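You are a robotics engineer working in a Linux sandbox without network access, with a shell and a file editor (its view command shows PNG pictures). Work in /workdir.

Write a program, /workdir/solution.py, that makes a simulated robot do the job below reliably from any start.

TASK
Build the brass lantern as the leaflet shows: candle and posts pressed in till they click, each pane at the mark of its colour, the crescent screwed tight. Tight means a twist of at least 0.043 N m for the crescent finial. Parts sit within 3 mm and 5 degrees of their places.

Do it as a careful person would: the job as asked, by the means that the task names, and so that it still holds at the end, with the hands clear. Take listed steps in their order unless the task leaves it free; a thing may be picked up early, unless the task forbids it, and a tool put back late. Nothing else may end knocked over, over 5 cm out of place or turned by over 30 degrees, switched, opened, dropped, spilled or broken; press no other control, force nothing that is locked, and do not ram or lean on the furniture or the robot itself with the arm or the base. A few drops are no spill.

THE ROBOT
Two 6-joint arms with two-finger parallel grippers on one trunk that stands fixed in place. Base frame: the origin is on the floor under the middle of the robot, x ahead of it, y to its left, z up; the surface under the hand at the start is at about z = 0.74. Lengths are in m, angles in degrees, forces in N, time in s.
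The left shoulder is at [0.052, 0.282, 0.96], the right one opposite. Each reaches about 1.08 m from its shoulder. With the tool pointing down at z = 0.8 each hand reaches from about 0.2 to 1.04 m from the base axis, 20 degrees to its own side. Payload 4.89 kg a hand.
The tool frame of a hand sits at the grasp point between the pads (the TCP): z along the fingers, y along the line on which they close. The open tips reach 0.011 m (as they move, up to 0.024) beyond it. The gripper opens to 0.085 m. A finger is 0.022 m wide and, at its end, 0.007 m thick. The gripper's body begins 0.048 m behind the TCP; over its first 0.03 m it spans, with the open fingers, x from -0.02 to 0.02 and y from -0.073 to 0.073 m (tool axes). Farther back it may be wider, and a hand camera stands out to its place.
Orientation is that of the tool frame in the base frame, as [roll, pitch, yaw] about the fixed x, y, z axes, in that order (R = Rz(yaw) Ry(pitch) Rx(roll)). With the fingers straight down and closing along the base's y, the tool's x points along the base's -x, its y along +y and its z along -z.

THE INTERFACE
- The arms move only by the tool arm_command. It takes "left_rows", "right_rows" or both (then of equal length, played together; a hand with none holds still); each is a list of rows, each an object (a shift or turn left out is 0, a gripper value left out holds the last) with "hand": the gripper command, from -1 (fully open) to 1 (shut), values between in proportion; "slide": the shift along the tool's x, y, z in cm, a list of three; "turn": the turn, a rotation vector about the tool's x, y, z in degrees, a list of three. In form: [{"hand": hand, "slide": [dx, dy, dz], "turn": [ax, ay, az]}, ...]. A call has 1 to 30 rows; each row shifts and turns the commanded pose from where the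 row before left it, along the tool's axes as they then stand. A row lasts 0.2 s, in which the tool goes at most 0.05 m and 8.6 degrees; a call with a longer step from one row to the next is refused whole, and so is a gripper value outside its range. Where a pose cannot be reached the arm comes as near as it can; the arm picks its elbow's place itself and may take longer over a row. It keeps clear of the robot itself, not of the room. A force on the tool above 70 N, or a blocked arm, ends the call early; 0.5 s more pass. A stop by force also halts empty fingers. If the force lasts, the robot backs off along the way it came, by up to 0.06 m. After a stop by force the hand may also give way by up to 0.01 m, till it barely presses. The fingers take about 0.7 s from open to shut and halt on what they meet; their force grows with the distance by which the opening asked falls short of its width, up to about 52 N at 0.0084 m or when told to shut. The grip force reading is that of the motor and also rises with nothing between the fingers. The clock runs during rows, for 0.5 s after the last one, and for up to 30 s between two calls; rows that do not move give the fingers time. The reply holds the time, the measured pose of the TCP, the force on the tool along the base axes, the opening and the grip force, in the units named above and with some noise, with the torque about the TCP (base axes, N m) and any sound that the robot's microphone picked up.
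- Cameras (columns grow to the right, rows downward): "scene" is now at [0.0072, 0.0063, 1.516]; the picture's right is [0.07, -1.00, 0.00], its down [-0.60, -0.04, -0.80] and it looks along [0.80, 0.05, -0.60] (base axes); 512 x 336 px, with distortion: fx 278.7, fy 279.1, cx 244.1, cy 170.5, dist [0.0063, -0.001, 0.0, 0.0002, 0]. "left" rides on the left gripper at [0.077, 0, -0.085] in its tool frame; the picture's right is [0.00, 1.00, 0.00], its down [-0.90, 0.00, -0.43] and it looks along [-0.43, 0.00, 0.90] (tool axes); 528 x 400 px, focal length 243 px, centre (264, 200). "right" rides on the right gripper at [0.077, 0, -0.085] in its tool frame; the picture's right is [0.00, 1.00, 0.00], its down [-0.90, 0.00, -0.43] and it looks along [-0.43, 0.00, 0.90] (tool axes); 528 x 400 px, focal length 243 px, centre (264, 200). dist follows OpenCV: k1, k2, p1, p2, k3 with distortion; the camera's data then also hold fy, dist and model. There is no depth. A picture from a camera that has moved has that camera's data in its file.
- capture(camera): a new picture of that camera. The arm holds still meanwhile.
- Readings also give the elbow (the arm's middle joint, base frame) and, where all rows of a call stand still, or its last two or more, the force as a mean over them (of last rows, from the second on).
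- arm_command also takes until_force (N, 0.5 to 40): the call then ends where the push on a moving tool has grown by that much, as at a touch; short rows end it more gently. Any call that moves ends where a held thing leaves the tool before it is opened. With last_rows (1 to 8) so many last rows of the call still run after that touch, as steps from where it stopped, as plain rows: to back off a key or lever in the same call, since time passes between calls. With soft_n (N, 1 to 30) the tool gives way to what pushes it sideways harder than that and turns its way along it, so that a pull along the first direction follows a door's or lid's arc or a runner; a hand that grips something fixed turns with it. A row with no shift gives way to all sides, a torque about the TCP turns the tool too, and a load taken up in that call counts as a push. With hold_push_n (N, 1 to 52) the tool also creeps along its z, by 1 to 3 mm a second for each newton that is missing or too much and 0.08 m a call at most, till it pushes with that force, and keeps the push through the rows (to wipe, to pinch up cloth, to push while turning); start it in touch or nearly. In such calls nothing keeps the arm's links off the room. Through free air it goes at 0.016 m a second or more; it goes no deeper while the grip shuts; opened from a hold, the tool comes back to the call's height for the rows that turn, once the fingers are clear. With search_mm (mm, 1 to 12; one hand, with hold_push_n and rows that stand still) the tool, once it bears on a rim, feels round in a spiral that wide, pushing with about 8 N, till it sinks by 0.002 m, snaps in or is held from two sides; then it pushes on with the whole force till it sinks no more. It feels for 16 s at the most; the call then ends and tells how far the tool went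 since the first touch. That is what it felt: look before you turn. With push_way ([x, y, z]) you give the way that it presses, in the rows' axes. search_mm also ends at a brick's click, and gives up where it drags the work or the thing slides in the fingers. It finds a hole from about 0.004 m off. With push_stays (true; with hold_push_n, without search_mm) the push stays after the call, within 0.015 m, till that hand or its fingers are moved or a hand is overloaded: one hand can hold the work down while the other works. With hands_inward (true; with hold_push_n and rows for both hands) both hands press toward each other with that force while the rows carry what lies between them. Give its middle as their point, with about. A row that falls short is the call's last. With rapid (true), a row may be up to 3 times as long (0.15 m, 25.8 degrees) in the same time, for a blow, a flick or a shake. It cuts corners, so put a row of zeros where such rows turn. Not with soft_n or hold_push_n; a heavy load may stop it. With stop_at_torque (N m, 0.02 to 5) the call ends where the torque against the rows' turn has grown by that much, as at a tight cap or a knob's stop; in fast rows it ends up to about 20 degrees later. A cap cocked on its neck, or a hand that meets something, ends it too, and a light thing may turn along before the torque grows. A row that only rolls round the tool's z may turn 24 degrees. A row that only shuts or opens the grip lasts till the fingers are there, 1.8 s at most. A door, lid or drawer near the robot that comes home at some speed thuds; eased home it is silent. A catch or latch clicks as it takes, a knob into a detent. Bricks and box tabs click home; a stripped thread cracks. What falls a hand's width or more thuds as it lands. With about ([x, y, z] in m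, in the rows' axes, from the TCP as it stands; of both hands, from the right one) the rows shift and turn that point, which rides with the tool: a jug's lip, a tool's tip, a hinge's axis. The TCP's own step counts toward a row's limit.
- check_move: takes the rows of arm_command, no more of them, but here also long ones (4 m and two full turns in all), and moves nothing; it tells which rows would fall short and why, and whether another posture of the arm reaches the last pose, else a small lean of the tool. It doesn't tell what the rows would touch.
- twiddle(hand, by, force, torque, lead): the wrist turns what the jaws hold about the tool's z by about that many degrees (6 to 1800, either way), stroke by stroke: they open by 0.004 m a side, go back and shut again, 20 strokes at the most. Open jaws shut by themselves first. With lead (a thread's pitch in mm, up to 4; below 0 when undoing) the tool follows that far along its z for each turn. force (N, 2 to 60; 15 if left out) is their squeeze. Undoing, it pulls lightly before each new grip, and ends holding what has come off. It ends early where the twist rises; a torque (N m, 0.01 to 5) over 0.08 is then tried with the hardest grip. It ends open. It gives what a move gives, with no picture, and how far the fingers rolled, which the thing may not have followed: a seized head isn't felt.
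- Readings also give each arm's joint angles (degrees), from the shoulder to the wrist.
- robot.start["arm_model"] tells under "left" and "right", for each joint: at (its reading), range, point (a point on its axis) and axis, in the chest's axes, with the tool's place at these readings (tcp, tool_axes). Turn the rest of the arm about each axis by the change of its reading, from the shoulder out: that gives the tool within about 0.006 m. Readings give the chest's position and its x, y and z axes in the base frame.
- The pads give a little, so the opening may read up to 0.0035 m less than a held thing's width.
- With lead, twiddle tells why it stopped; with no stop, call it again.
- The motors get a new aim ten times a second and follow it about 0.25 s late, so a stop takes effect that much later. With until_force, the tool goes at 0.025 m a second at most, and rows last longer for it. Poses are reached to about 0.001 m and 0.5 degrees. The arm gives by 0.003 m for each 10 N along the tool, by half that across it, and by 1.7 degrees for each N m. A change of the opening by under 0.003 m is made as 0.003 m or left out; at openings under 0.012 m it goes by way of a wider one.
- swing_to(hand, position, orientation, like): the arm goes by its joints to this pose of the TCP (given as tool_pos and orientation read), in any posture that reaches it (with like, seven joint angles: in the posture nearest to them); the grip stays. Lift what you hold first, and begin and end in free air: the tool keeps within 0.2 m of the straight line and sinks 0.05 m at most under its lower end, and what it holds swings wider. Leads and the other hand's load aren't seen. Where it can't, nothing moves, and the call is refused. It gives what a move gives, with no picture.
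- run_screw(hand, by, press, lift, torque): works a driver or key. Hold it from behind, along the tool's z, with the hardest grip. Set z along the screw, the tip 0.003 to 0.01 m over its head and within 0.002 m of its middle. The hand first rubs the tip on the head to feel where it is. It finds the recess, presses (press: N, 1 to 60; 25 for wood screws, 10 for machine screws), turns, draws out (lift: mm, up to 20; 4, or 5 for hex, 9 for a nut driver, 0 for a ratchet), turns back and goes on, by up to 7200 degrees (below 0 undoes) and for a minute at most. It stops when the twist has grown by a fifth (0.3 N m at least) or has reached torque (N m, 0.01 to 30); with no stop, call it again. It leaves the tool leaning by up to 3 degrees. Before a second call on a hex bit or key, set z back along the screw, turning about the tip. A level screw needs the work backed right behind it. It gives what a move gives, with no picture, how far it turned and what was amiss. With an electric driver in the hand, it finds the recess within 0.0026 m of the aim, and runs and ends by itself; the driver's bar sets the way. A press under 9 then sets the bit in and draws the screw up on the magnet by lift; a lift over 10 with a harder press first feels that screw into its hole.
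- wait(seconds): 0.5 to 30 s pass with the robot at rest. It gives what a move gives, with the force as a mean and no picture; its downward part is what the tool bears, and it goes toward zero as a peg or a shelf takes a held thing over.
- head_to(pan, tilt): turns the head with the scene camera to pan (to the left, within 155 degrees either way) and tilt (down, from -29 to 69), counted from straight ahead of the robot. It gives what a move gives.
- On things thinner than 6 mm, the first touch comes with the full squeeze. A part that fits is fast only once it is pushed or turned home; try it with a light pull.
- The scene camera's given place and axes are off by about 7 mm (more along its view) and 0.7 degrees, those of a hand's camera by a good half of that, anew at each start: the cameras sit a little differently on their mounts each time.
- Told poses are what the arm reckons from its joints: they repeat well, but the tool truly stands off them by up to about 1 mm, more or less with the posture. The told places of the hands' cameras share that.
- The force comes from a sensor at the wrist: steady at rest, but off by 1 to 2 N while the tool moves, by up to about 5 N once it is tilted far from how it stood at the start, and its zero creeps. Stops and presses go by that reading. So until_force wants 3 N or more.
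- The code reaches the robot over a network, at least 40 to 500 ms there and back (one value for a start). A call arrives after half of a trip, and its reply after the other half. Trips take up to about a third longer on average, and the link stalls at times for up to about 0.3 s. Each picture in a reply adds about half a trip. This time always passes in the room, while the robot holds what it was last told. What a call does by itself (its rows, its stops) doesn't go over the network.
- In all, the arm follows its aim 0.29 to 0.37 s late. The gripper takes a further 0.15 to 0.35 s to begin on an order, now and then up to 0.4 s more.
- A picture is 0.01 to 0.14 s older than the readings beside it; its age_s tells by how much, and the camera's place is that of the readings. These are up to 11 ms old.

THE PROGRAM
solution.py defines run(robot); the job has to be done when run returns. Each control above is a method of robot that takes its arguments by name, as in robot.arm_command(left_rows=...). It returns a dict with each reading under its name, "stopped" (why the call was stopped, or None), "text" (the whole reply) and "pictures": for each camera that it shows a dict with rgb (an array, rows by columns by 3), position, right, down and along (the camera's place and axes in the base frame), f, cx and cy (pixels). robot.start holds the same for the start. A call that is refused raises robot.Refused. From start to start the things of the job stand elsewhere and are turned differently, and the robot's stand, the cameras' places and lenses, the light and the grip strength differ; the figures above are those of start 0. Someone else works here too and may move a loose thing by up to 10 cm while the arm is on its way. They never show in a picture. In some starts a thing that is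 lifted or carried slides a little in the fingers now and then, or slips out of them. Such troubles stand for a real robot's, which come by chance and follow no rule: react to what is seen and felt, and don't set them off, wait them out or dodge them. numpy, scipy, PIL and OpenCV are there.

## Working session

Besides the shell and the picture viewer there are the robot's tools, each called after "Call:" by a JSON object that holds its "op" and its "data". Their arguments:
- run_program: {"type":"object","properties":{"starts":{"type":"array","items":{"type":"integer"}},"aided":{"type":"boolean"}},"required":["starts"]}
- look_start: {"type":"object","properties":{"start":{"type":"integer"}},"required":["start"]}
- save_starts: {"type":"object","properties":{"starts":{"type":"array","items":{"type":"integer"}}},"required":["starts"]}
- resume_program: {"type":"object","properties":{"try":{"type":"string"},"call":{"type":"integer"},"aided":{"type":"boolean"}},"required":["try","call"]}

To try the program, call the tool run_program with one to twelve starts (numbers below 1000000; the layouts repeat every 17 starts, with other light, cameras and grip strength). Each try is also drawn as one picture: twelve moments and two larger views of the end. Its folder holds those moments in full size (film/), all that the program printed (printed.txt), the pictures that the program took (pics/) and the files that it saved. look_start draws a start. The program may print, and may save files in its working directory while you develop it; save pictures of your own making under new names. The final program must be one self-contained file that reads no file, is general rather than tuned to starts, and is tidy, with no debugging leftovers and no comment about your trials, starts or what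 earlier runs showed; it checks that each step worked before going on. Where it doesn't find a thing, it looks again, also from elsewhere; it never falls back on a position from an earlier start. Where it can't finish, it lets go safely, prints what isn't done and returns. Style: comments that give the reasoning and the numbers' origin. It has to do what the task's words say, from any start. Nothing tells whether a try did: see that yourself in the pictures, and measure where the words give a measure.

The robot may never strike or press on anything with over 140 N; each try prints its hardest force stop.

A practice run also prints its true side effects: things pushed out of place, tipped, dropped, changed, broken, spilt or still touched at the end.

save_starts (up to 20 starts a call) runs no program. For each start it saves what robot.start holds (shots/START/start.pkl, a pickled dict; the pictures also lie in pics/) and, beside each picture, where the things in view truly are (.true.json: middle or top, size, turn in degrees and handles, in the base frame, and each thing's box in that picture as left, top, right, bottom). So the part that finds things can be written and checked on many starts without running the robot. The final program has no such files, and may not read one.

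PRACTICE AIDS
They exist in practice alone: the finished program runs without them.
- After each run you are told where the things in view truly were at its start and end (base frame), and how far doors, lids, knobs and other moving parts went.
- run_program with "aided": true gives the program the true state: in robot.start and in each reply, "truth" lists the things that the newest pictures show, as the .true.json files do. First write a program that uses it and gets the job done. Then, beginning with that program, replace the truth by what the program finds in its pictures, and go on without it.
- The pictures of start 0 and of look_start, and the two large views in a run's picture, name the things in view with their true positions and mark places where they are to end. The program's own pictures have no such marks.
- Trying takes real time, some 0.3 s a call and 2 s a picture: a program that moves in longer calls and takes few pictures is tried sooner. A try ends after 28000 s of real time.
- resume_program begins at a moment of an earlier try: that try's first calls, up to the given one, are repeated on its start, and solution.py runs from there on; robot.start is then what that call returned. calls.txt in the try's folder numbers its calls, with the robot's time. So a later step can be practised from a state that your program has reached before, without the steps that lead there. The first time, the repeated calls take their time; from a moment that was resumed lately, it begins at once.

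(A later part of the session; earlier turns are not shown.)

```bash
cd /workdir && cat src/f_hands.py
```

```text
# ---------------------------------------------------------------------------------------------
# Gripping, handing over and setting down
# ---------------------------------------------------------------------------------------------

BACKED = shift(z=-0.055)  # from a grasp to where the fingers are clear of the part
CLEAR = 2.5 * MM  # the least gap on the last, guarded stretch; things are known to about 1 mm
FLATTEST = 100  # the tool's least angle from pointing up, at a grip
TOUCH = 4  # N; the force reading wanders by up to 2 N while the tool moves


class Grasp:
    """The tool's pose in a part's frame. It is worked out in a frame with z up: the pads close on a point,
    and the fingertips reach past it until their lowest corner is down to a level."""

    def __init__(self, axes, point, level, width, room, upright=np.eye(4)):
        self.width, self.opening = width * MM, (width + 2 * room) * MM
        corner = 11 * MM * abs(axes[2, 0]) + (self.opening / 2 + 7 * MM) * abs(axes[2, 1])
        self.overlap = min((point[2] - level - corner) / -axes[2, 2], 26 * MM)
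        self.tool = inverse(upright) @ pose(point, axes[:3, :3]) @ shift(z=self.overlap - tip_reach(self.width))
        self.cost = (180 - lean_of(axes)) / 100 + abs(axes[2, 1])  # the straighter from above, the better


@lru_cache(None)
def top_grasps(kind):
    """The grasps with which a part can be put in."""
    point, level, width, room, steepest = kind.top_grip
    spins = range(0, 360, 60) if point[1] else range(0, 180, 180 if width < 6 else ROUND)
    tilts = np.linspace(-steepest, steepest, 2 * -(-steepest // 12) + 1)
    return [Grasp(turn("z", spin + flip) @ turn("y", tilt) @ DOWN, carry(turn("z", spin), point) * MM, level * MM, width, room)
            for spin, flip, tilt in product(spins, (0, 180), tilts)]


def side_grasps(thing):
    """Grasps across a part that lies or leans, or across a pane's edges, which gains reach as the tool can tilt.
    There are deep ones, and shallow ones for when the part lies on something."""
    if not thing.kind.side_grip or thing.period == ROUND and lean_of(thing.frame) < 15:
        return []
    (alongs, width), axis, grasps = thing.kind.side_grip, thing.frame[:3, 2], []
    across = np.cross(UP, axis) / np.hypot(*axis[:2]) if thing.period == ROUND else thing.frame[:3, 0]
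    lying = pose(axes=np.c_[axis, across, np.cross(axis, across)])
    rolls = (0, -8, 8, -15, 15, -28, 28) if thing.period == ROUND else (0, 180)
    for along, flip, roll, tilt in product(alongs, (0, 180), rolls, range(-56, 57, 14)):
        axes, point = lying @ turn("z", flip) @ turn("x", roll) @ turn("y", tilt) @ DOWN, carry(thing.frame, [0, 0, along * MM])
        for level in {max(TABLE + MM, point[2] - depth * MM) for depth in (18, 9, 3.5)} if lean_of(axes) > FLATTEST else ():
            grasps.append(Grasp(axes, point, level, width, 5.5, thing.frame))
            grasps[-1].cost += 0.3 * alongs.index(along) - 20 * grasps[-1].overlap
    return [grasp for grasp in grasps if grasp.overlap > MM]


def share(given, opening, grasp):
    """Whether a second hand can come to a grasp while the first holds the part."""
    first = padded(hand_balls(given, opening))
    return all(gap_between(first, padded(hand_balls(grasp.tool @ shift(z=-back), grasp.opening)), 0.01) > CLEAR
               for back in (0, 0.02))


class Hands:
    def __init__(self, cell, finder):
        self.cell, self.finder = cell, finder

    def picks(self, thing, grasps):
        """The (arm, grasp) pairs that can take a thing where it is, best first."""
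        def cost(option):
            arm, tool = option[0], thing.frame @ option[1].tool
            stretch = np.linalg.norm(tool[:3, 3] - shoulder(arm.side))
            return option[1].cost + 0.2 * arm.effort(tool) + 0.6 * stretch + self.cell.whim()

        spaces = {arm: Space(self.cell, arm, spared=[thing]) for arm in self.cell.arms if not arm.load}
        for arm, grasp in sorted(product(spaces, grasps), key=cost):
            tool, spaces[arm].floor = thing.frame @ grasp.tool, TABLE - CLEAR
            if lean_of(tool) > FLATTEST and spaces[arm].gap_at(
                    [tool, tool @ shift(z=-0.025), tool @ BACKED, shift(z=0.03) @ tool], grasp.opening) > CLEAR:
                yield arm, grasp

    def close_on(self, arm, thing, grasp):
        """Feels its way to a grasp and grips; backs off again unless the jaws then have the thing's width."""
        cell, goal = self.cell, thing.frame @ grasp.tool
        cell.glide(arm, goal @ shift(z=-0.045))
        cell.glide(arm, goal @ shift(z=-0.006), 0.005, until_force=TOUCH) or cell.glide(arm, goal, 0.002, until_force=TOUCH)
        if apart(arm.tool, goal)[0] < 3 * MM:
            cell.jaws(arm, 0)
            if -3.5 * MM < arm.opening - grasp.width < 2 * MM and arm.opening > 2 * MM:  # the pads give
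                # They have centred the thing and turned it square to themselves; along them it is where it was.
                x, _, z = carry(inverse(arm.tool), goal[:3, 3])
                thing.frame = arm.tool @ shift(x, 0, z) @ inverse(grasp.tool)
                arm.hold(thing)
                return True
            cell.jaws(arm, grasp.opening)
        cell.glide(arm, arm.tool @ BACKED, 0.005)
        return False

    def pick(self, arm, thing, grasp, lift=0.03):
        cell, root = self.cell, thing.on or thing
        cell.travel(arm, thing.frame @ grasp.tool @ BACKED, grasp.opening)
        view, guess = cell.look(arm), Guess(cell.group(root), (3, 3, 0, 0, 0, 2))
        fit([guess], [view], cell.things, 9, view_spread=[0.1])
        if root.doubted or (guess.points > 25 and guess.support < SUPPORTED - 0.1):
            guess.undo()
            root.doubted = True
            raise Trouble(f"the {root.name} isn't where it was")
        if not self.close_on(arm, thing, grasp):
            thing.doubted = root.doubted = True
            raise Trouble(f"the grip missed the {thing.name}")
        cell.glide(arm, shift(z=lift) @ arm.tool, 0.006)

    def let_go(self, arm, opening):
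        """The jaws first open a crack and wait, which catches a part that the pads have set swaying."""
        arm.load = None
        self.cell.command(arm, [jaw_row(min(arm.opening + 4.6 * MM, opening))] + 3 * STILL)
        self.cell.jaws(arm, opening)
        self.cell.glide(arm, arm.tool @ BACKED)

    def measure(self, arm, reference, rough, lantern=None):
        """Finds how the load sits in the hand from both cameras, in the frame that the reference arm reckons with,
        and tells whether it was made out. The pads centre it and keep it square to themselves. Most often it is
        still as it was gripped; else it has slid, which it can do only downward, or has swung between the pads."""
        cell, thing = self.cell, arm.load
        views, pivot = [cell.look(reference), cell.look(reference.other)], arm.tool @ shift(z=0.012)
        if lantern and lantern.doubted:
            raise Trouble("the base has been moved")
        expected, trials = arm.tool @ (arm.gripped if rough else arm.in_hand), []
        starts = [(0, 0, (1, 1, 0.7, 3, 4, 6) if rough else (0.7, 0.7, 0.7, 0.4, 0.4, 1))]
        if rough:
            starts += [(slide, 0, (2, 1, 3, 3, 6, 6)) for slide in (5, 12, 19)]
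            starts += [(0, swing, (3, 1, 3, 3, 6, 6)) for swing in (-10, 10, -20, 20, -32, 32)]
        flat = (1, 0.4, 1, 0.2, 1, 0.1) if arm.opening < 6 * MM else 1  # a flat part lies quite flat on the pads
        for slide, swing, spread in starts:
            thing.frame = shift(z=-slide * MM) @ pivot @ turn("y", swing) @ inverse(pivot) @ expected
            guess = Guess([thing], np.multiply(spread, flat), pivot)
            others = [Guess(cell.group(lantern), (2, 2, 0, 0, 0, 1))] if lantern else []
            fit([guess] + others, views, cell.things, 8 if rough else 4, view_spread=[0.1, 1.2])
            rise = (thing.frame @ inverse(expected) @ pivot)[2, 3] - pivot[2, 3]
            odds = 1 if not trials else 0.97 if rise < -MM else 0.8
            trials.append((odds * guess.merit, guess.points > 25 and guess.support < SUPPORTED - 0.1, thing.frame))
        _, belied, frame = max(trials, key=lambda trial: trial[0])
        thing.frame = expected if belied else frame
        arm.in_hand = inverse(arm.tool) @ thing.frame
        return not belied

    def meeting(self, giver, thing, given, grasp):
        """A pose of the part at which the hands can meet in a V: low, and over a clear part of the table."""
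        taker, one, other = giver.other, given[:3, 2], grasp.tool[:3, 2]
        up, across = -(one + other) / np.linalg.norm(one + other), (one - other) / np.linalg.norm(one - other)
        vee = inverse(pose(thing.shape.middle, np.c_[np.cross(across, up), across, up]))
        spaces = [Space(self.cell, arm, spared=[thing]) for arm in (giver, taker)]
        spots = [(x, y) for x, y in self.finder.clear_spots(thing, (0.72, 0), pitch=16) if x < 0.9 and abs(y) < 0.3]
        options = product(enumerate(spots), (0.1, 0.14, 0.19, 0.25), (0, -35, 35), (0, -20, 20))
        for (_, (x, y)), height, yaw, lean in sorted(options, key=lambda o: o[0][0] / 150 + o[1] + (abs(o[2]) + abs(o[3])) / 1000):
            frame = shift(x, y, TABLE + height) @ turn("z", yaw) @ turn("y", lean) @ turn("z", 90 - 90 * giver.side) @ vee
            tools = [[tool, tool @ BACKED] for tool in (frame @ given, frame @ grasp.tool)]
            if (all(arm.reaches(tool) for arm, pair in zip((giver, taker), tools) for tool in pair)
                    and all(space.gap_at(pair, 0.06) > 0.02 for space, pair in zip(spaces, tools))):
                return frame
        return None

    def hand_over(self, giver, grasp, frame):
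        cell, taker, thing = self.cell, giver.other, giver.load
        cell.travel(giver, frame @ inverse(giver.in_hand))
        cell.travel(taker, thing.frame @ grasp.tool @ BACKED, grasp.opening)
        if not self.measure(giver, taker, rough=True) or not share(inverse(giver.in_hand), giver.opening, grasp):
            raise Trouble(f"the {thing.name} has shifted in the {giver.name} hand")
        if not self.close_on(taker, thing, grasp):
            raise Trouble(f"the {taker.name} hand missed the {thing.name}")
        self.let_go(giver, giver.opening + 0.016)

    def rack_places(self, arm):
        """The load's two handiest places in its rack from which it can be taken again from above, each with
        a feel to both sides, as a berth has less than 1 mm to spare."""
        thing, places = arm.load, []

        def effort(place):
            return arm.effort(place @ inverse(arm.in_hand))

        for stand, berth in self.cell.vacant(thing):
            tools = [berth @ grasp.tool @ BACKED for grasp in top_grasps(thing.kind)]
            if stand is not self.finder.base and any(either.reaches(tool) for either in self.cell.arms for tool in tools):
                places.append((stand, min((berth @ turn("z", angle) for angle in range(0, 360, thing.period)), key=effort)))
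        places.sort(key=lambda place: effort(place[1]))
        return [(stand, place @ shift(y=feel * MM)) for stand, place in places[:2] for feel in (0, 1, -1)]

    def set_down(self, arm, spots):
        """Sets the load in its rack if it has one, else on the first of the spots that is in reach, so that it won't topple."""
        cell, thing = self.cell, arm.load
        space, weight, opening = Space(cell, arm), 12 if thing.name == "base" else 0, arm.opening + 0.011
        laid = thing.laid(-arm.tool[:3, 2])
        balls = hand_balls(laid @ inverse(arm.in_hand), arm.opening)
        proud = max(TABLE - (balls[:, 2] - balls[:, 3]).min(), 0)  # by how much the fingertips would meet the table first
        places = [(None, shift(*(spot - thing.middle[:2]), proud) @ laid) for spot in spots if proud < 0.02]
        for rack, place in self.rack_places(arm) + places:
            down = place @ inverse(arm.in_hand)
            above = shift(z=0.032 if rack else 0.012 + 2.5 * proud) @ down
            if space.gap_at([above], opening, arm.cargo()) > TIGHT and space.gap_at([down, down @ BACKED], opening) > -CLEAR:
                # Low and straight if that is clear, so that a slip does no harm.
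                way = line(arm.tool, above, 0.01)
                if Space(cell, arm, beside=arm.other.balls()).gap_at(way, arm.opening, arm.cargo()) > TIGHT - 2 * MM:
                    cell.glide(arm, above, 0.02)
                else:
                    cell.travel(arm, above)
                cell.trim(arm, above, arm.in_hand[:3, 3])
                cell.glide(arm, shift(z=-0.004 - weight * GIVE_ALONG) @ down, 0.0015, until_force=TOUCH + weight / 2)
                if rack and arm.tool[2, 3] > down[2, 3] + 0.008:  # it stands on the rack's top
                    cell.glide(arm, above, 0.005)
                    continue
                self.let_go(arm, opening)
                thing.on, thing.frame, thing.doubted = rack, place, not weight  # a light part may rock or roll as the jaws open
                return
        raise Trouble(f"there is no place to set the {thing.name} down")
```

```bash
cd /workdir && cat src/g_job.py
```

```text
# ---------------------------------------------------------------------------------------------
# The job
# ---------------------------------------------------------------------------------------------

# Where the parts' feet end up in the base's frame, felt by the hands on the finished lantern.
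CANDLE_SEAT, CROWN_SEAT, DOME_SEAT, FINIAL_SEAT = (shift(z=mm * MM) for mm in (12.5, 108, 113.8, 187.8))
POST_SEATS = [turn("z", 60 * corner) @ shift(SOCKET_RADIUS, 0, 14.5 * MM) for corner in range(6)]
PANE_SEATS = [turn("z", 30 + 60 * side) @ shift(SLOT_RADIUS, 0, 12 * MM) @ turn("z", 90) for side in range(6)]
THREAD = 6.5 * MM  # the finial's way down the stud, about six turns
WORK_PLACE = (0.69, 0)  # both hands reach it from straight above, even at the finial's height
# Where to feel for a place that a part has missed (mm, mm, degrees); the lead-ins are over 1 mm wide.
FEELS = [(0, 0, 0), (1.3, 0, 0), (-1.3, 0, 0), (0, 1.3, 0), (0, -1.3, 0), (0, 0, 2), (0, 0, -2),
         (2.5, 0, 0), (-2.5, 0, 0), (1.3, 2.2, 0), (-1.3, -2.2, 0), (-1.3, 2.2, 0), (1.3, -2.2, 0)]
TRIES = 8


class Job:
    def __init__(self, robot):
        self.cell = Cell(robot)
        self.finder = Finder(self.cell)
        self.hands = Hands(self.cell, self.finder)
        self.base = self.finder.base
        self.to_do = ["base", "candle", "posts", "panes", "crown", "dome", "crescent"]

    def persist(self, step, *args):
        """Repeats a step until it works; each try begins from what the last one left."""
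        for self.cell.setbacks in range(TRIES):
            try:
                self.finder.clear_doubts()
                return step(*args)
            except Trouble as trouble:
                if self.cell.setbacks == TRIES - 1:
                    raise
                print(f"Trying again: {trouble}.")

    def build(self):
        finder, loose = self.finder, self.finder.loose
        finder.survey()
        self.persist(self.place_base)
        self.persist(finder.calibrate)
        self.done("base")
        self.add(loose["candle"], CANDLE_SEAT)
        self.done("candle")
        # The racks' near rows first, and the places farthest from the rack first, so that the hand passes over little.
        for post, seat in zip(sorted(finder.posts, key=lambda post: post.middle[0]), self.far_first(POST_SEATS, finder.posts)):
            self.add(post, POST_SEATS[seat])
        self.done("posts")
        free = self.far_first(PANE_SEATS, finder.panes)
        for pane in sorted(finder.panes, key=lambda pane: pane.middle[0]):
            side = next(side for side in free if finder.marks[side] == pane.colour)
            free.remove(side)
            self.add(pane, PANE_SEATS[side])
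        self.done("panes")
        for name, step, seat in (("crown", "crown", CROWN_SEAT), ("dome", "dome", DOME_SEAT), ("finial", "crescent", FINIAL_SEAT)):
            self.add(loose[name], seat)
            self.done(step)

    def far_first(self, seats, parts):
        rack = np.mean([part.middle for part in parts], 0)
        return sorted(range(len(seats)), key=lambda k: -np.linalg.norm((self.base.frame @ seats[k])[:3, 3] - rack))

    def add(self, thing, seat):
        thing.berths.append((self.base, seat))
        self.persist(self.install, thing, seat)

    def done(self, step):
        self.to_do.remove(step)
        print(f"Done: {step}.")

    def place_base(self):
        """Sets the base where both hands reach it and there is room round it, if need be by moving loose parts."""
        finder, loose = self.finder, list(self.finder.loose.values())
        spot = finder.clear_spots(self.base, WORK_PLACE, movable=loose)[0]
        site = Thing("base", on_table(*spot, yaw_of(self.base.frame)))
        for thing in loose:
            nearest = np.linalg.norm(carry(thing.frame, thing.shape.skin)[:, :2] - spot, axis=1).min()
            if self.cell.holder(thing) or nearest < 0.1 + 0.03 * (thing.name == "dome"):
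                self.move(thing, finder.clear_spots(thing, thing.middle[:2], planned=[site]))
                finder.clear_doubts()
        if self.cell.holder(self.base) or apart(self.base.frame, site.frame)[0] > 0.025:
            self.move(self.base, [spot] + finder.clear_spots(self.base, spot))

    def move(self, thing, spots):
        if not self.cell.holder(thing):
            arm, grasp = next(self.hands.picks(thing, top_grasps(thing.kind) + side_grasps(thing)), (None, None))
            if not arm:
                raise Trouble(f"no hand can grip the {thing.name}")
            self.hands.pick(arm, thing, grasp, lift=0.03 if thing.on else 0.016)
        self.hands.set_down(self.cell.holder(thing), spots)

    def approach(self, arm, thing, in_hand, seat):
        """The seat, turned as suits the arm, and the way from it to where the part is shown to the cameras.
        None if the hand has no room there."""
        kind, space = thing.kind, Space(self.cell, arm, spared=[thing])
        width, room = kind.top_grip[2] * MM, kind.top_grip[3] * MM

        def tool_for(turned):
            return self.base.frame @ turned @ inverse(in_hand)

        def cost(turned):
            roll = arm.side * joints_for(arm.side, tool_for(turned))[5]
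            return abs(roll + 140) if kind.name == "finial" else arm.effort(tool_for(turned)) + abs(roll) / 400

        for turned in sorted((seat @ turn("z", angle) for angle in range(0, 360, kind.period)), key=cost):
            tool = tool_for(turned)
            if lean_of(tool) > 135 and space.gap_at([tool, tool @ shift(z=-0.02), tool @ BACKED], width + 2 * room) > CLEAR:
                outward = self.base.frame[:3, :2] @ seat[:2, 3] if seat[:2, 3].any() else -tool[:3, 0] * [1, 1, 0]
                for aside, above in ((kind.aside, 0.02), (0.6 * kind.aside, 0.03), (0, 0.04)):
                    away = shift(*(aside * outward / np.linalg.norm(outward) + (kind.depth + above) * UP))
                    if space.gap_at([away @ tool], width, carry(in_hand, thing.shape.coarse_skin)) > (TIGHT if aside else 0):
                        return turned, away
        return None

    def handing(self, giver, thing, given, opening, seat):
        """A grasp for the other hand and a pose for handing over, or None."""
        grasps = [grasp for grasp in top_grasps(thing.kind) if grasp.cost < 0.05 and share(given, opening, grasp)]
        # Best with the taker's jaws square to the giver's.
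        for grasp in sorted(grasps, key=lambda grasp: round(abs(grasp.tool[:3, 1] @ given[:3, 1]), 1))[:4]:
            if self.approach(giver.other, thing, inverse(grasp.tool), seat):
                frame = self.hands.meeting(giver, thing, given, grasp)
                if frame is not None:
                    return grasp, frame
        return None

    def take(self, thing, seat):
        """Gets a part into a hand that can put it in: directly, by way of the other hand, or from a better place."""
        hands = self.hands
        for arm, grasp in hands.picks(thing, top_grasps(thing.kind)):
            if self.approach(arm, thing, inverse(grasp.tool), seat):
                return hands.pick(arm, thing, grasp)
        for arm, grasp in hands.picks(thing, side_grasps(thing)):
            if self.handing(arm, thing, grasp.tool, grasp.width, seat):
                return hands.pick(arm, thing, grasp)
        self.move(thing, self.finder.clear_spots(thing, WORK_PLACE))
        raise Trouble(f"the {thing.name} had to be moved to where it can be gripped well")

    def install(self, thing, seat):
        cell = self.cell
        if not thing.home:
            if cell.holder(thing) and cell.setbacks == TRIES // 2:
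                self.put_back(cell.holder(thing))
                raise Trouble(f"the {thing.name} is to be gripped anew")
            if not cell.holder(thing):
                self.take(thing, seat)
            arm = cell.holder(thing)
            if not self.approach(arm, thing, arm.in_hand, seat):
                handing = self.handing(arm, thing, inverse(arm.in_hand), arm.opening, seat)
                if not handing:
                    self.put_back(arm)
                    raise Trouble(f"the {thing.name} can't be put in as it is held")
                self.hands.hand_over(arm, *handing)
            self.insert(cell.holder(thing), thing, seat)
        if thing.kind.press and not thing.clicked:
            self.push_home(thing)
        self.check(thing)

    def watch(self, arm, tools):
        """Brings the other hand's camera to where it adds most to the arm's own, clear of the arm's coming poses.
        The load will be measured at the first two of them."""
        cell, watcher, thing = self.cell, arm.other, arm.load
        swept = np.vstack([arm.balls(tool, arm.opening + 0.02) for tool in tools])
        space = Space(cell, watcher, spared=[thing], beside=swept)
        point = np.mean([(tool @ arm.in_hand)[:3, 3] for tool in tools[:2]], 0) + 0.03 * UP
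        stations = [watcher.tool] + [viewpoint(point, heading * watcher.side, tilt, distance) for heading, tilt, distance
                                     in product((0, 30, 60, 90, 115), (20, 35), (0.23, 0.29))]
        stations = [station for station in stations if space.gap_at([station], FULL_OPENING) > 0.015]
        costs = np.array([0.25 * watcher.effort(station) + cell.whim() for station in stations])
        for tool in tools[:2]:
            thing.frame = tool @ arm.in_hand
            own = evidence(Sight(arm.eye, tool, arm.balls(tool)), thing, cell.things)
            for k, station in enumerate(stations):
                sight = Sight(watcher.eye, station, np.vstack([arm.balls(tool), watcher.balls(station, FULL_OPENING)]))
                costs[k] += 0.5 * vagueness(own + evidence(sight, thing, cell.things), thing)
        thing.frame = arm.tool @ arm.in_hand
        for k in np.argsort(costs):
            if k == 0 and stations[0] is watcher.tool or cell.go(watcher, stations[k]):
                if watcher.opening < FULL_OPENING - 3 * MM:
                    cell.jaws(watcher, FULL_OPENING)
                return
        cell.park(watcher)

    def insert(self, arm, thing, seat):
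        """Measures the load beside its place and again just over it, lowers it in, and lets go."""
        cell, hands, kind = self.cell, self.hands, thing.kind
        approach = self.approach(arm, thing, arm.in_hand, seat)
        if not approach:
            raise Trouble(f"the {thing.name} can't be put in as it is held")
        (seat, away), poised, screwed = approach, shift(z=kind.depth + 0.006), kind.name == "finial"

        def tool_at(offset, feel=np.eye(4)):
            return offset @ self.base.frame @ seat @ feel @ inverse(arm.in_hand)

        cell.travel(arm, tool_at(away))
        self.watch(arm, [arm.tool, tool_at(poised), tool_at(np.eye(4)) @ BACKED]
                   + [tool_at(np.eye(4)) @ turn("z", roll) for roll in range(0, 360, 45 if screwed else 360)])
        if not hands.measure(arm, arm, True, self.base) and cell.setbacks < 3:  # in the end the touch has to tell
            raise Trouble(f"the {thing.name} can't be made out in the hand")
        cell.glide(arm, tool_at(away))
        if cell.glide(arm, tool_at(poised), 0.005, until_force=TOUCH):
            cell.glide(arm, tool_at(away), 0.005)
            raise Trouble(f"the {thing.name} met something on the way to its place")
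        hands.measure(arm, arm, False, self.base)
        # A first miss more likely comes of a slide in the fingers, which calls for measuring anew.
        for x, y, twist in FEELS if cell.setbacks else FEELS[:1]:
            feel = shift(x * MM, y * MM) @ turn("z", twist)
            cell.trim(arm, tool_at(poised, feel), arm.in_hand[:3, 3])
            thing.home, thing.clicked = self.press(arm, tool_at(shift(z=THREAD * screwed), feel), bool(kind.press))
            if thing.home:
                break
            cell.glide(arm, shift(z=max(tool_at(poised)[2, 3] - arm.tool[2, 3], 0.005)) @ arm.tool, 0.004)
        else:
            cell.glide(arm, shift(z=0.012) @ arm.tool, 0.004)
            raise Trouble(f"the {thing.name} didn't go in")
        if screwed:
            self.screw(arm)
        thing.on, thing.frame = self.base, thing.frame if screwed else self.base.frame @ seat
        hands.let_go(arm, (kind.top_grip[2] + 2 * kind.top_grip[3]) * MM)

    def press(self, arm, seated, clicks):
        """Lowers the tool toward its seated pose, giving way sideways. Tells whether the part got down into
        its place, and whether it clicked."""
        cell = self.cell
        cell.command(arm, STILL)
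        rest, cell.heard = arm.force, []
        cell.glide(arm, shift(z=-0.002) @ seated, 0.0012, until_force=TOUCH)
        cell.command(arm, STILL)
        for _ in range(30):
            push, height = arm.force - rest, arm.tool[2, 3] - seated[2, 3]
            clicked = any("snap" in sound for sound in cell.heard)
            # Heights are known to about 2 mm, an unclicked part stands 1.5 mm high, and the rims are 8 to 16 mm up.
            # A click takes up to 45 N; on a rim 8 N are enough to know.
            down = height < (5.5 if clicks else 3) * MM and push[2] > 2
            if (clicked or push[2] > 48 if clicks else down) or height < -0.01 or push[2] > 8 and not down:
                break
            sideways = np.clip(GIVE_ACROSS * push[:2], -MM, MM) * (abs(push[:2]) > 1)
            sink = 2.5 if push[2] < 1 else 1.8 if clicks and down else 1
            cell.follow(arm, [shift(*sideways, -sink * MM) @ arm.tool], settle=True)
        push = arm.force - rest
        cell.follow(arm, [shift(*GIVE_ACROSS * push[:2], GIVE_ALONG * max(push[2] - 1.5, 0)) @ arm.tool], settle=True)
        return down or clicked, clicked

    def push_home(self, thing):
        """Presses a part in with the fingertips on its shoulder, for when it slides in the grip before it clicks."""
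        cell, (level, opening) = self.cell, thing.kind.press
        grasps = [Grasp(turn("z", spin) @ turn("y", tilt) @ DOWN, (0, 0, (level + 0.5) * MM), level * MM, opening, 7)
                  for spin, tilt in product(range(0, 360, ROUND), (0, 12, -12))]
        arm, grasp = next(self.hands.picks(thing, grasps), (None, None))
        if not arm:
            raise Trouble(f"no hand can press on the {thing.name}")
        seated = thing.frame @ grasp.tool
        cell.travel(arm, seated @ BACKED, grasp.opening)
        cell.glide(arm, seated @ shift(z=-0.004), 0.005, until_force=TOUCH)
        cell.jaws(arm, opening * MM)
        thing.clicked = self.press(arm, seated, True)[1]
        cell.glide(arm, arm.tool @ shift(z=-0.003))
        self.hands.let_go(arm, grasp.opening)
        if not thing.clicked:
            raise Trouble(f"the {thing.name} didn't click")

    def check(self, thing):
        """Makes sure by both cameras that the part has stayed where the hand felt it go in."""
        cell, place = self.cell, thing.frame
        lantern = Guess([other for other in cell.group(self.base) if other is not thing], (2, 2, 0, 0, 0, 1))
        part, within = Guess([thing], (1, 1, 1, 2, 2, 3), shift(*place[:3, 3])), inverse(self.base.frame) @ place
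        fit([part, lantern], [cell.look(arm) for arm in cell.arms], cell.things, 6)
        off = np.linalg.norm(thing.middle - carry(self.base.frame @ within, thing.shape.middle))
        if thing.clicked:
            thing.frame = self.base.frame @ within
        elif thing.name != "finial" and part.points > 40 and (off > 4.5 * MM or part.support < 0.25):
            thing.home, thing.doubted = False, part.support < SUPPORTED
            raise Trouble(f"the {thing.name} isn't seen in its place")
        return off, part.support

    def screw(self, arm):
        """Turns the finial down with a light push till it is tight. If it tightens too soon, or not at all,
        it has not taken the thread well and is taken off again."""
        cell, finial = self.cell, arm.load
        stud, finial.home = shift(*finial.frame[:3, 3]), False
        # The first stroke is long and goes round the nut's own axis, so that the thread takes before the hand lets go.
        turns = [stud @ turn("z", -angle) @ inverse(stud) @ arm.tool for angle in np.arange(7, 130 - arm.roll, 7)]
        stopped, strokes = cell.follow(arm, turns, hold_push_n=2, stop_at_torque=0.08), 0
        while not (stopped and self.is_tight(arm)) and strokes < 24:
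            if arm.roll > 110:
                self.regrip(arm, stud, -1)
                strokes += 1
            stopped = cell.command(arm, [{"turn": [0, 0, 10]}] * max(round((130 - arm.roll) / 10), 1), hold_push_n=2, stop_at_torque=0.08)
        # A sound thread takes 11 half turns after the first stroke.
        if 6 < strokes < 24:
            finial.home = True
            return
        for _ in range(strokes + 3 if strokes < 24 else 0):
            if arm.roll < 0:
                self.regrip(arm, stud, 1)
            cell.command(arm, [{"turn": [0, 0, -10]}] * 15, hold_push_n=1)
        cell.glide(arm, shift(z=0.02) @ arm.tool, 0.004)
        raise Trouble("the finial didn't run down its thread")

    def regrip(self, arm, stud, way):
        """The open jaws roll by half a turn, come upright over the stud, and meet the crescent's faces again."""
        cell, finial, arm.load = self.cell, arm.load, None
        cell.jaws(arm, 0.045)
        upright = shift(*stud[:2, 3], arm.tool[2, 3]) @ turn("z", yaw_of(arm.tool @ DOWN)) @ DOWN
        cell.command(arm, [{"turn": [0, 0, 20 * way]}] * 9)
        cell.glide(arm, upright @ turn("z", 180))
        finial.frame = arm.tool @ inverse(top_grasps(finial.kind)[0].tool)
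        arm.hold(finial)
        cell.jaws(arm, 0)

    def is_tight(self, arm):
        """Inches on through the dome's play. 0.12 N m is well over the 0.043 asked and over the sensor's noise."""
        self.cell.command(arm, STILL * 2)
        slack = arm.torque[2]
        for _ in range(14):
            self.cell.command(arm, [{"turn": [0, 0, 1]}] + STILL)
            if arm.torque[2] - slack > 0.12:
                return True
        return False

    def put_back(self, arm):
        self.hands.set_down(arm, self.finder.clear_spots(arm.load, arm.load.middle[:2]))

    def stand_clear(self):
        for arm in self.cell.arms:
            with suppress(Trouble):
                if arm.load:
                    self.put_back(arm)
        for arm in self.cell.arms:
            with suppress(Trouble):
                self.cell.park(arm)


def run(robot):
    job = Job(robot)
    try:
        job.build()
    except (Trouble, robot.Refused) as trouble:
        print(f"Giving up: {trouble}. Not done: {', '.join(job.to_do)}.")
    job.stand_clear()
```

```bash
cd /workdir && cat src/b_robot.py; cat dev/rec.py dev/drop.py dev/ed.py dev/build.py dev/rp.py dev/t32.py
```

```text
# ---------------------------------------------------------------------------------------------
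# The arms as geometry. Link lengths and joint ranges are those of robot.start["arm_model"].
# ---------------------------------------------------------------------------------------------

UPPER_ARM, FOREARM, WRIST_OFFSET, WRIST_LINK, TOOL_LENGTH = 0.425, 0.392, 0.134, 0.1, 0.2418
# Narrower than the joints' ranges: short of the stretched elbow and of the wrist's singular line.
JOINT_LOW = np.array([-60, -60, 12, -55, 20, -170])
JOINT_HIGH = np.array([70, 105, 150, 200, 160, 170])
FULL_OPENING = 0.085


def shoulder(side):
    """side is 1 for the right arm and -1 for the left."""
    return np.array([0.06, -0.42 * side, 0.96])


def joints_for(side, tool):
    """The joint angles for a tool pose with the elbow up; the elbow comes out stretched if it is too far."""
    along = tool[:3, 2]
    wrist = tool[:3, 3] - TOOL_LENGTH * along - shoulder(side)
    heading = np.arctan2(wrist[1], wrist[0]) - side * np.arcsin(min(1, WRIST_OFFSET / np.hypot(*wrist[:2])))
    ahead = np.array([np.cos(heading), np.sin(heading), 0])
    across = np.array([-ahead[1], ahead[0], 0])
    link = np.array([-along[2] * across[1], along[2] * across[0], along @ ahead])
    link /= np.linalg.norm(link) + 1e-12
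    out, up = (wrist - WRIST_LINK * link) @ ahead, wrist[2] - WRIST_LINK * link[2]
    bend = (out ** 2 + up ** 2 - UPPER_ARM ** 2 - FOREARM ** 2) / (2 * UPPER_ARM * FOREARM)
    elbow = np.arccos(np.clip(bend, -1, 1))
    lift = np.arctan2(out, up) - np.arctan2(FOREARM * np.sin(elbow), UPPER_ARM + FOREARM * np.cos(elbow))
    return np.degrees([side * heading, lift, elbow, lift + elbow + np.arctan2(link[2], link @ ahead),
                       np.arccos(np.clip(side * along @ across, -1, 1)),
                       side * np.arctan2(link @ tool[:3, 1], -link @ tool[:3, 0])])


def within_reach(joints):
    return bool(np.all(joints > JOINT_LOW) and np.all(joints < JOINT_HIGH))


def skeleton(side, joints):
    """The tool's pose and the arm's links, each as (one end, other end, radius)."""
    heading, lift, elbow, pitch, swing, roll = np.radians(joints) * [side, 1, 1, 1, 1, side]
    ahead = np.array([np.cos(heading), np.sin(heading), 0])
    across = np.array([-ahead[1], ahead[0], 0])
    inward = side * across
    bend = shoulder(side) + UPPER_ARM * (np.sin(lift) * ahead + np.cos(lift) * UP)
    end = bend + FOREARM * (np.sin(lift + elbow) * ahead + np.cos(lift + elbow) * UP)
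    slope = pitch - lift - elbow
    link = np.cos(slope) * ahead + np.sin(slope) * UP
    knuckle = end + WRIST_OFFSET * inward
    wrist = knuckle + WRIST_LINK * link
    along = np.cos(swing) * inward + np.sin(swing) * (np.sin(slope) * ahead - np.cos(slope) * UP)
    x = -np.cos(roll) * link - np.sin(roll) * np.cross(along, link)
    tool = pose(wrist + TOOL_LENGTH * along, np.c_[x, np.cross(along, x), along])
    # The radii and the housings that stand out past the joints are judged from pictures of the arm.
    return tool, [(shoulder(side) + 0.138 * inward, bend + 0.138 * inward, 0.06),
                  (bend + 0.16 * inward, bend, 0.062), (bend, end, 0.045),
                  (end - 0.025 * inward, knuckle, 0.045), (knuckle - 0.025 * link, wrist, 0.045),
                  (wrist - 0.025 * along, wrist + 0.11 * along, 0.043)]


def tip_reach(opening):
    """How far the fingertips stand beyond the TCP: they swing forward as the jaws shut (felt on the table)."""
    return np.interp(opening, [0.01, 0.036, 0.06, 0.085], [0.0244, 0.0229, 0.0187, 0.0106])


def packed(xs, ys, zs, radius):
    """Balls (x, y, z, radius) that fill a box."""
    rows = [np.linspace(min(ends) + radius, max(ends) - radius, int(np.ceil(np.ptp(ends) / radius / 1.2 - 0.66)))
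            for ends in (xs, ys, zs)]
    return [(x, y, z, radius) for x in rows[0] for y in rows[1] for z in rows[2]]


@lru_cache(None)
def gripper_balls(opening_mm):
    """The gripper in its tool frame: the task's sizes, completed from pictures of one hand by the other."""
    tip, pad = tip_reach(opening_mm * MM) / MM, opening_mm / 2
    finger = packed((-11, 11), (pad, pad + 7), (tip - 38, tip), 3.5)
    finger += [(x, y, tip, 0) for x in (-11, 11) for y in (pad, pad + 7)]
    finger += packed((-11, 11), (pad + 4, pad + 13), (tip - 38, tip - 6.5), 4.5)
    finger += packed((-19, 19), (pad, pad + 30), (-60, tip - 37), 8)
    finger += packed((-20, 20), (25, 66 + 0.085 * opening_mm), (-100, tip - 55), 12)
    balls = finger + [(x, -y, z, r) for x, y, z, r in finger] + packed((-20, 20), (-38, 38), (-95, -48), 13)
    balls += [(0, 0, -118, 40)] + packed((35, 102), (-22, 22), (-122, -86), 12) + packed((-60, -30), (-20, 20), (-127, -81), 12)
    return np.array(balls) * MM


def hand_balls(tool, opening):
    balls = gripper_balls(round(opening / MM))
    return np.c_[carry(tool, balls[:, :3]), balls[:, 3]]


def arm_balls(side, joints, opening):
    """The tool's pose and the whole arm as balls."""
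    tool, links = skeleton(side, joints)
    balls = [hand_balls(tool, opening)]
    for start, end, radius in links:
        share = np.linspace(0, 1, int(np.linalg.norm(end - start) / 0.035) + 2)[:, None]
        balls.append(np.c_[start + share * (end - start), np.full(len(share), radius)])
    return tool, np.vstack(balls)


def gap_between(one, other, enough):
    """The least gap between two sets of balls, if it is under enough."""
    def near(balls, others):
        low, high = (others[:, :3] - others[:, 3:]).min(0), (others[:, :3] + others[:, 3:]).max(0)
        return balls[np.all((balls[:, :3] + balls[:, 3:] > low - enough) & (balls[:, :3] - balls[:, 3:] < high + enough), 1)]

    one, other = near(one, other), near(other, one)
    return (cdist(one[:, :3], other[:, :3]) - one[:, 3:] - other[:, 3]).min(initial=enough)
# ---- dev only: logging and recording
import pickle,time,traceback,resource
np.set_printoptions(precision=1,suppress=True,linewidth=200)
STOP_AFTER=None
class Rec:
    def __init__(s,robot): s.r=robot; s.start=robot.start; s.Refused=robot.Refused; s.n=0; s.clock=0; s.truth=robot.start.get('truth',[]); s.last=robot.start
    def arm_command(s,**k):
        r=s.r.arm_command(**k); s.n+=1; s.clock=r['clock']; s.last=r
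        CALLS.append(dict(n=s.n,k={a:b for a,b in k.items()},r={a:b for a,b in r.items() if a not in('pictures','text','truth')}))
        odd={a:b for a,b in r.items() if not a.startswith(('left_','right_','chest','head','right joints','left joints','stopped')) and a not in('stops so far','text','truth','pictures','clock','taken')}
        if odd and odd!={'heard':'snap'}: print('ODD',odd)
        if r['stopped'] and 'as much as was asked' not in r['stopped']: log('STOP',r['stopped'][:200])
        return r
    def capture(s,**k):
        r=s.r.capture(**k); s.n+=1; s.truth=r.get('truth',[]); return r
R=None; PICS=[]; CALLS=[]
LOG=open('log.txt','w'); _print=print
def log(*a): _print('[%d %.0fs]'%(R.n,R.clock),*a,file=LOG,flush=True)
def print(*a):
    log(*a)
    if not str(a[0]).startswith('Done') or 'crescent' in str(a[0]): _print('[%d]'%R.n,*a)
def state(cell): return [(t.name,t.colour,t.frame,cell.things.index(t.on) if t.on else None,t.doubted) for t in cell.things]
_view=Cell.view
def view(self,arm,reply):
    v=_view(self,arm,reply)
    PICS.append(dict(n=R.n,h=arm.name,tools={a.name:a.tool for a in self.arms},w={a.name:a.opening for a in self.arms},mount=arm.eye.mount,hue=arm.eye.cloth_hue,state=state(self),truth=R.truth,
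        load={a.name:self.things.index(a.load) for a in self.arms if a.load}))
    return v
Cell.view=view
def true_off(t):
    c=[x for x in R.truth if t.name in x['name'] and ('rack' in x['name'])==('rack' in t.name)]
    if not c: return None
    x=min(c,key=lambda x:np.linalg.norm(x['centre']-t.middle)); return ((np.array(x['centre'])-t.middle)*1e3,x['tilt'])
def mmdeg(a,b): s=step_between(a,b); return np.r_[s[:3]*1e3,np.degrees(s[3:])]
_fit=fit; LAST=[]
def fit(guesses,*a,**k):
    _fit(guesses,*a,**k); LAST.append([(g.things[0].name,g.points,round(float(g.support),2)) for g in guesses])
def wrap(cls,name,before,after):
    f=getattr(cls,name)
    def g(self,*a,**k):
        b=before(self,*a,**k); LAST.clear()
        r=f(self,*a,**k); after(self,b,r,*a,**k); return r
    setattr(cls,name,g)
no=lambda *a,**k:None
wrap(Finder,'search',no,lambda s,b,r,t,*a:log('search',t.name,'NOT FOUND' if t.doubted else t.middle*1e3,[l[0][1:] for l in LAST]))
wrap(Finder,'choose',no,lambda s,b,r,t,*a:log('choose',t.name,'NOT FOUND' if t.doubted else '',t.middle*1e3,'axis',t.frame[:3,2].round(2).tolist(),[l[0][1:] for l in LAST],'truth',true_off(t)))
wrap(Finder,'calibrate',no,lambda s,b,r:log('calib',LAST,[mmdeg(MOUNT,a.eye.mount) for a in s.cell.arms],'base',s.base.middle*1e3,true_off(s.base)))
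wrap(Finder,'survey',no,lambda s,b,r:log('survey',LAST[-1],[mmdeg(MOUNT,a.eye.mount) for a in s.cell.arms],s.marks))
wrap(Hands,'pick',lambda s,a,t,g,**k:t.frame,lambda s,b,r,a,t,g,**k:log('pick',t.name,a.name,'tilt %.0f'%(180-lean_of(a.tool)),'w %.1f'%(a.opening*1e3),LAST,'F',a.force))
wrap(Hands,'measure',lambda s,a,*k,**kk:(a.in_hand,s.finder.base.frame),lambda s,b,r,a,ref,rough,*k:log(' measure',r,'rough' if rough else 'fine',mmdeg(b[0],a.in_hand),'base',mmdeg(b[1],s.finder.base.frame)[[0,1,5]],' '.join('%d/%.2f'%l[0][1:] for l in LAST),LAST[-1][1:],'truth',true_off(a.load)))
TR=[]
_follow=Cell.follow
def follow(self,arm,tools,settle=False,**o):
    r=_follow(self,arm,tools,settle,**o)
    if settle: TR.append((arm.tool,arm.force))
    return r
Cell.follow=follow
def pre(s,a,seated,c): TR.clear(); return a.force,((a.tool@a.in_hand)[:2,3]-(seated@a.in_hand)[:2,3])*1e3 if a.load else 0
wrap(Job,'press',pre,lambda s,b,r,a,seated,c:log(' press',r,'start',b[1],' '.join('(%.1f %.1f %.1f|%.0f %.0f %.0f)'%(*(T[:3,3]-seated[:3,3])*1e3,*(F-b[0])) for T,F in TR)))
wrap(Job,'check',no,lambda s,b,r,t:log(' check',t.name,np.round(r[0]*1e3,1),LAST,'truth',true_off(t)))
wrap(Hands,'close_on',no,lambda s,b,r,a,t,g:log(' close',t.name,r,[(round(c['r'][a.name+'_width']*1e3,1),c['r'][a.name+'_ft_force']) for c in CALLS[-3:]]) if not r or a.other.load else 0)
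wrap(Job,'is_tight',no,lambda s,b,r,a:log(' tight',r,a.torque[2],a.tool[2,3]))
wrap(Job,'move',no,lambda s,b,r,t,sp:log('moved',t.name,t.middle*1e3))
wrap(Job,'push_home',no,lambda s,b,r,t:print('pushed home',t.name))
_done=Job.done
def done(self,step):
    _done(self,step); log('cpu %.0f mem %.0f'%(time.process_time(),resource.getrusage(0).ru_maxrss/1024))
    pickle.dump(dict(n=R.n,state=state(self.cell),marks=self.finder.marks,mounts=[a.eye.mount for a in self.cell.arms],hues=[a.eye.cloth_hue for a in self.cell.arms]),open('state_%s.pkl'%step,'wb'))
    if step==STOP_AFTER: raise SystemExit
Job.done=done
_run=run
def run(robot):
    global R; R=Rec(robot)
    try: _run(R)
    except SystemExit: pass
    except Exception: print(traceback.format_exc())
    pickle.dump(PICS,open('views.pkl','wb')); pickle.dump(CALLS,open('calls.pkl','wb'))
# ---- dev only: lets each listed part go once at a random point of its way
DROP={'post':1,'pane':1}; STOP_AFTER='panes'
DICE=None; SEEN=set(); _go=Cell.go
def go(self,arm,goal,scatter=0):
    global DICE
    if DICE is None: DICE=np.random.default_rng(int(abs(R.start['left_tool_pos'][0]*1e4+R.start['pictures']['left']['rgb'].sum())))
    t=arm.load
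    if t and id(t) not in SEEN and t.name in DROP and len(t.berths)>(t.name in('post','pane')):
        way=route(Space(self,arm,beside=arm.other.balls()),goal,scatter)
        if way:
            SEEN.add(id(t))
            if DICE.random()<DROP[t.name]:
                s=np.cumsum([apart(a,b)[0] for a,b in zip([arm.tool]+way,way)]); k=int(np.searchsorted(s,DICE.random()*s[-1]))
                rows,last=[],arm.tool
                for tool in way[:k+3]:
                    for ahead in line(last,tool,ROW_SLIDE):
                        step,last=step_between(last,ahead),ahead; rows.append({"slide":(100*step[:3]).tolist(),"turn":np.degrees(step[3:]).tolist()})
                rows[max(len(rows)-4,0)].update(jaw_row(arm.opening+.008))
                log('DROP',t.name,'at %d of %d (%.2f of %.2f m)'%(k,len(way),s[k],s[-1]),(way[k]@arm.in_hand)[:3,3]*1e3)
                arm.load=None; self.command(arm,rows+[{}]*2); arm.load=t; self.jaws(arm,0); log('DROP failed')
    return _go(self,arm,goal,scatter)
Cell.go=go
_add=Job.add
def add(self,thing,seat):
    try: _add(self,thing,seat)
    except Trouble as e:
        print('FAILED',thing.name,e); arm=self.cell.holder(thing)
        if arm: arm.load=None; self.cell.jaws(arm,.085)
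        if thing.doubted: self.cell.things.remove(thing)
Job.add=add
class Ed:
    def __init__(s,p): s.p='/workdir/'+p; s.s=open(s.p).read()
    def __enter__(s): return s
    def __exit__(s,t,*a):
        if t is None: open(s.p,'w').write(s.s)
    def rep(s,a,b,cnt=1):
        assert s.s.count(a)==cnt,(a,s.s.count(a)); s.s=s.s.replace(a,b)
    def between(s,a,b,new):
        i=s.s.index(a); j=s.s.index(b,i) if b else len(s.s); s.s=s.s[:i]+new+s.s[j:]
import glob,os,sys
D=os.path.dirname(os.path.dirname(os.path.abspath(__file__)))
def source(): return ''.join(open(f).read() for f in sorted(glob.glob(D+'/src/*.py')))
def load():
    import types
    open(D+'/dev/sol.py','w').write(source())
    sys.path.insert(0,D+'/dev'); import sol; return sol
if __name__=='__main__':
    s=source()
    for f in sys.argv[1:]: s+='\n\n'+open(f).read()
    open(D+'/solution.py','w').write(s); compile(s,'solution.py','exec')
# rebuild a Job from a recorded view:  job=replay(run,n)
from vw import *
class Start:
    class Refused(Exception): pass
def reading(p):
    r={}
    for h,T in p['tools'].items():
        r[h+'_tool_pos']=T[:3,3].tolist(); r[h+'_orientation']=Rotation.from_matrix(T[:3,:3]).as_euler('xyz',degrees=True).tolist(); r[h+'_width']=p['w'][h]; r[h+'_ft_force']=r[h+'_ft_torque']=[0,0,0]
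    r['pictures']={h:{'rgb':np.zeros((400,528,3),np.uint8)} for h in p['tools']}
    return r
def replay(run,n,call=None):
    P=load(run); p=[p for p in P if p['n']<=n][-1]
    R=Start(); R.start=reading(p); job=Job(R); c=job.cell
    for t,(nm,col,F,on,d) in zip(c.things,p['state']):
        t.frame,t.on,t.colour=F,c.things[on] if on is not None else None,col; t.doubted=False
        if col: t.shape=pane_shape(col)
    eyes={}; V=[view_of(q,eyes) for q in P if q['n']<=26]; q=next(q for q in P if not any(s[4] for s in q['state'])); T0=things_of(q['state'])
    M=TableMap(V,T0); c.floor,c.backdrop,c.to_edge=TABLE,M.backdrop(T0),M.distance_to_edge(); c.half_width=max(c.half_width,.22-min(t.middle[1] for t in T0))
    for a in c.arms:
        if a.name in p['load']: a.hold(c.things[p['load'][a.name]])
    job.P=P; job.C=pickle.load(open(f'../runs/{run}/calls.pkl','rb'))
    return job
def goto(job,n):
    r=[c for c in job.C if c['n']<=n][-1]['r']
    for a in job.cell.arms: a.read(r)
from rp import *
job=replay('024_start63',535); c=job.cell; L,R=c.arms
t=next(t for t in job.finder.panes if not t.on); goto(job,539); R.hold(t); goto(job,540)
print('half',c.half_width,'joints',R.joints)
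seat=min(PANE_SEATS,key=lambda s:np.linalg.norm((job.base.frame@s)[:3,3]-t.middle))
g,frame=job.handing(R,t,inverse(R.in_hand),R.opening,seat); goal=frame@inverse(R.in_hand)
print('goal',goal[:3,3],joints_for(1,goal))
goto(job,542); sp=Space(c,R,beside=L.balls())
print('gap now',sp.gap(R.joints,R.opening,R.cargo())*1e3,'hand only',sp.gap(R.joints,R.opening)*1e3,'goal',sp.gap(joints_for(1,goal),R.opening,R.cargo())*1e3)
for sc in(0,20): w=route(sp,goal,sc); print(w and len(w))
job=replay('024_start63',559); c=job.cell; L,R=c.arms; t=next(t for t in job.finder.panes if not t.on)
t.frame=on_table(.722,-.446,150)@t.kind.rests[0]; print(t.frame[:3,2]); goto(job,556)
sp=Space(c,R,spared=[t]); sp.floor=TABLE-CLEAR
for g in side_grasps(t)[:40]:
    T=t.frame@g.tool; B=padded(R.balls(T)); print(joints_for(1,T).round(),round(sp.gap_at([T],g.opening)*1e3,1),(abs(B[:,1])+B[:,3]).max().round(3),sp.width)
```

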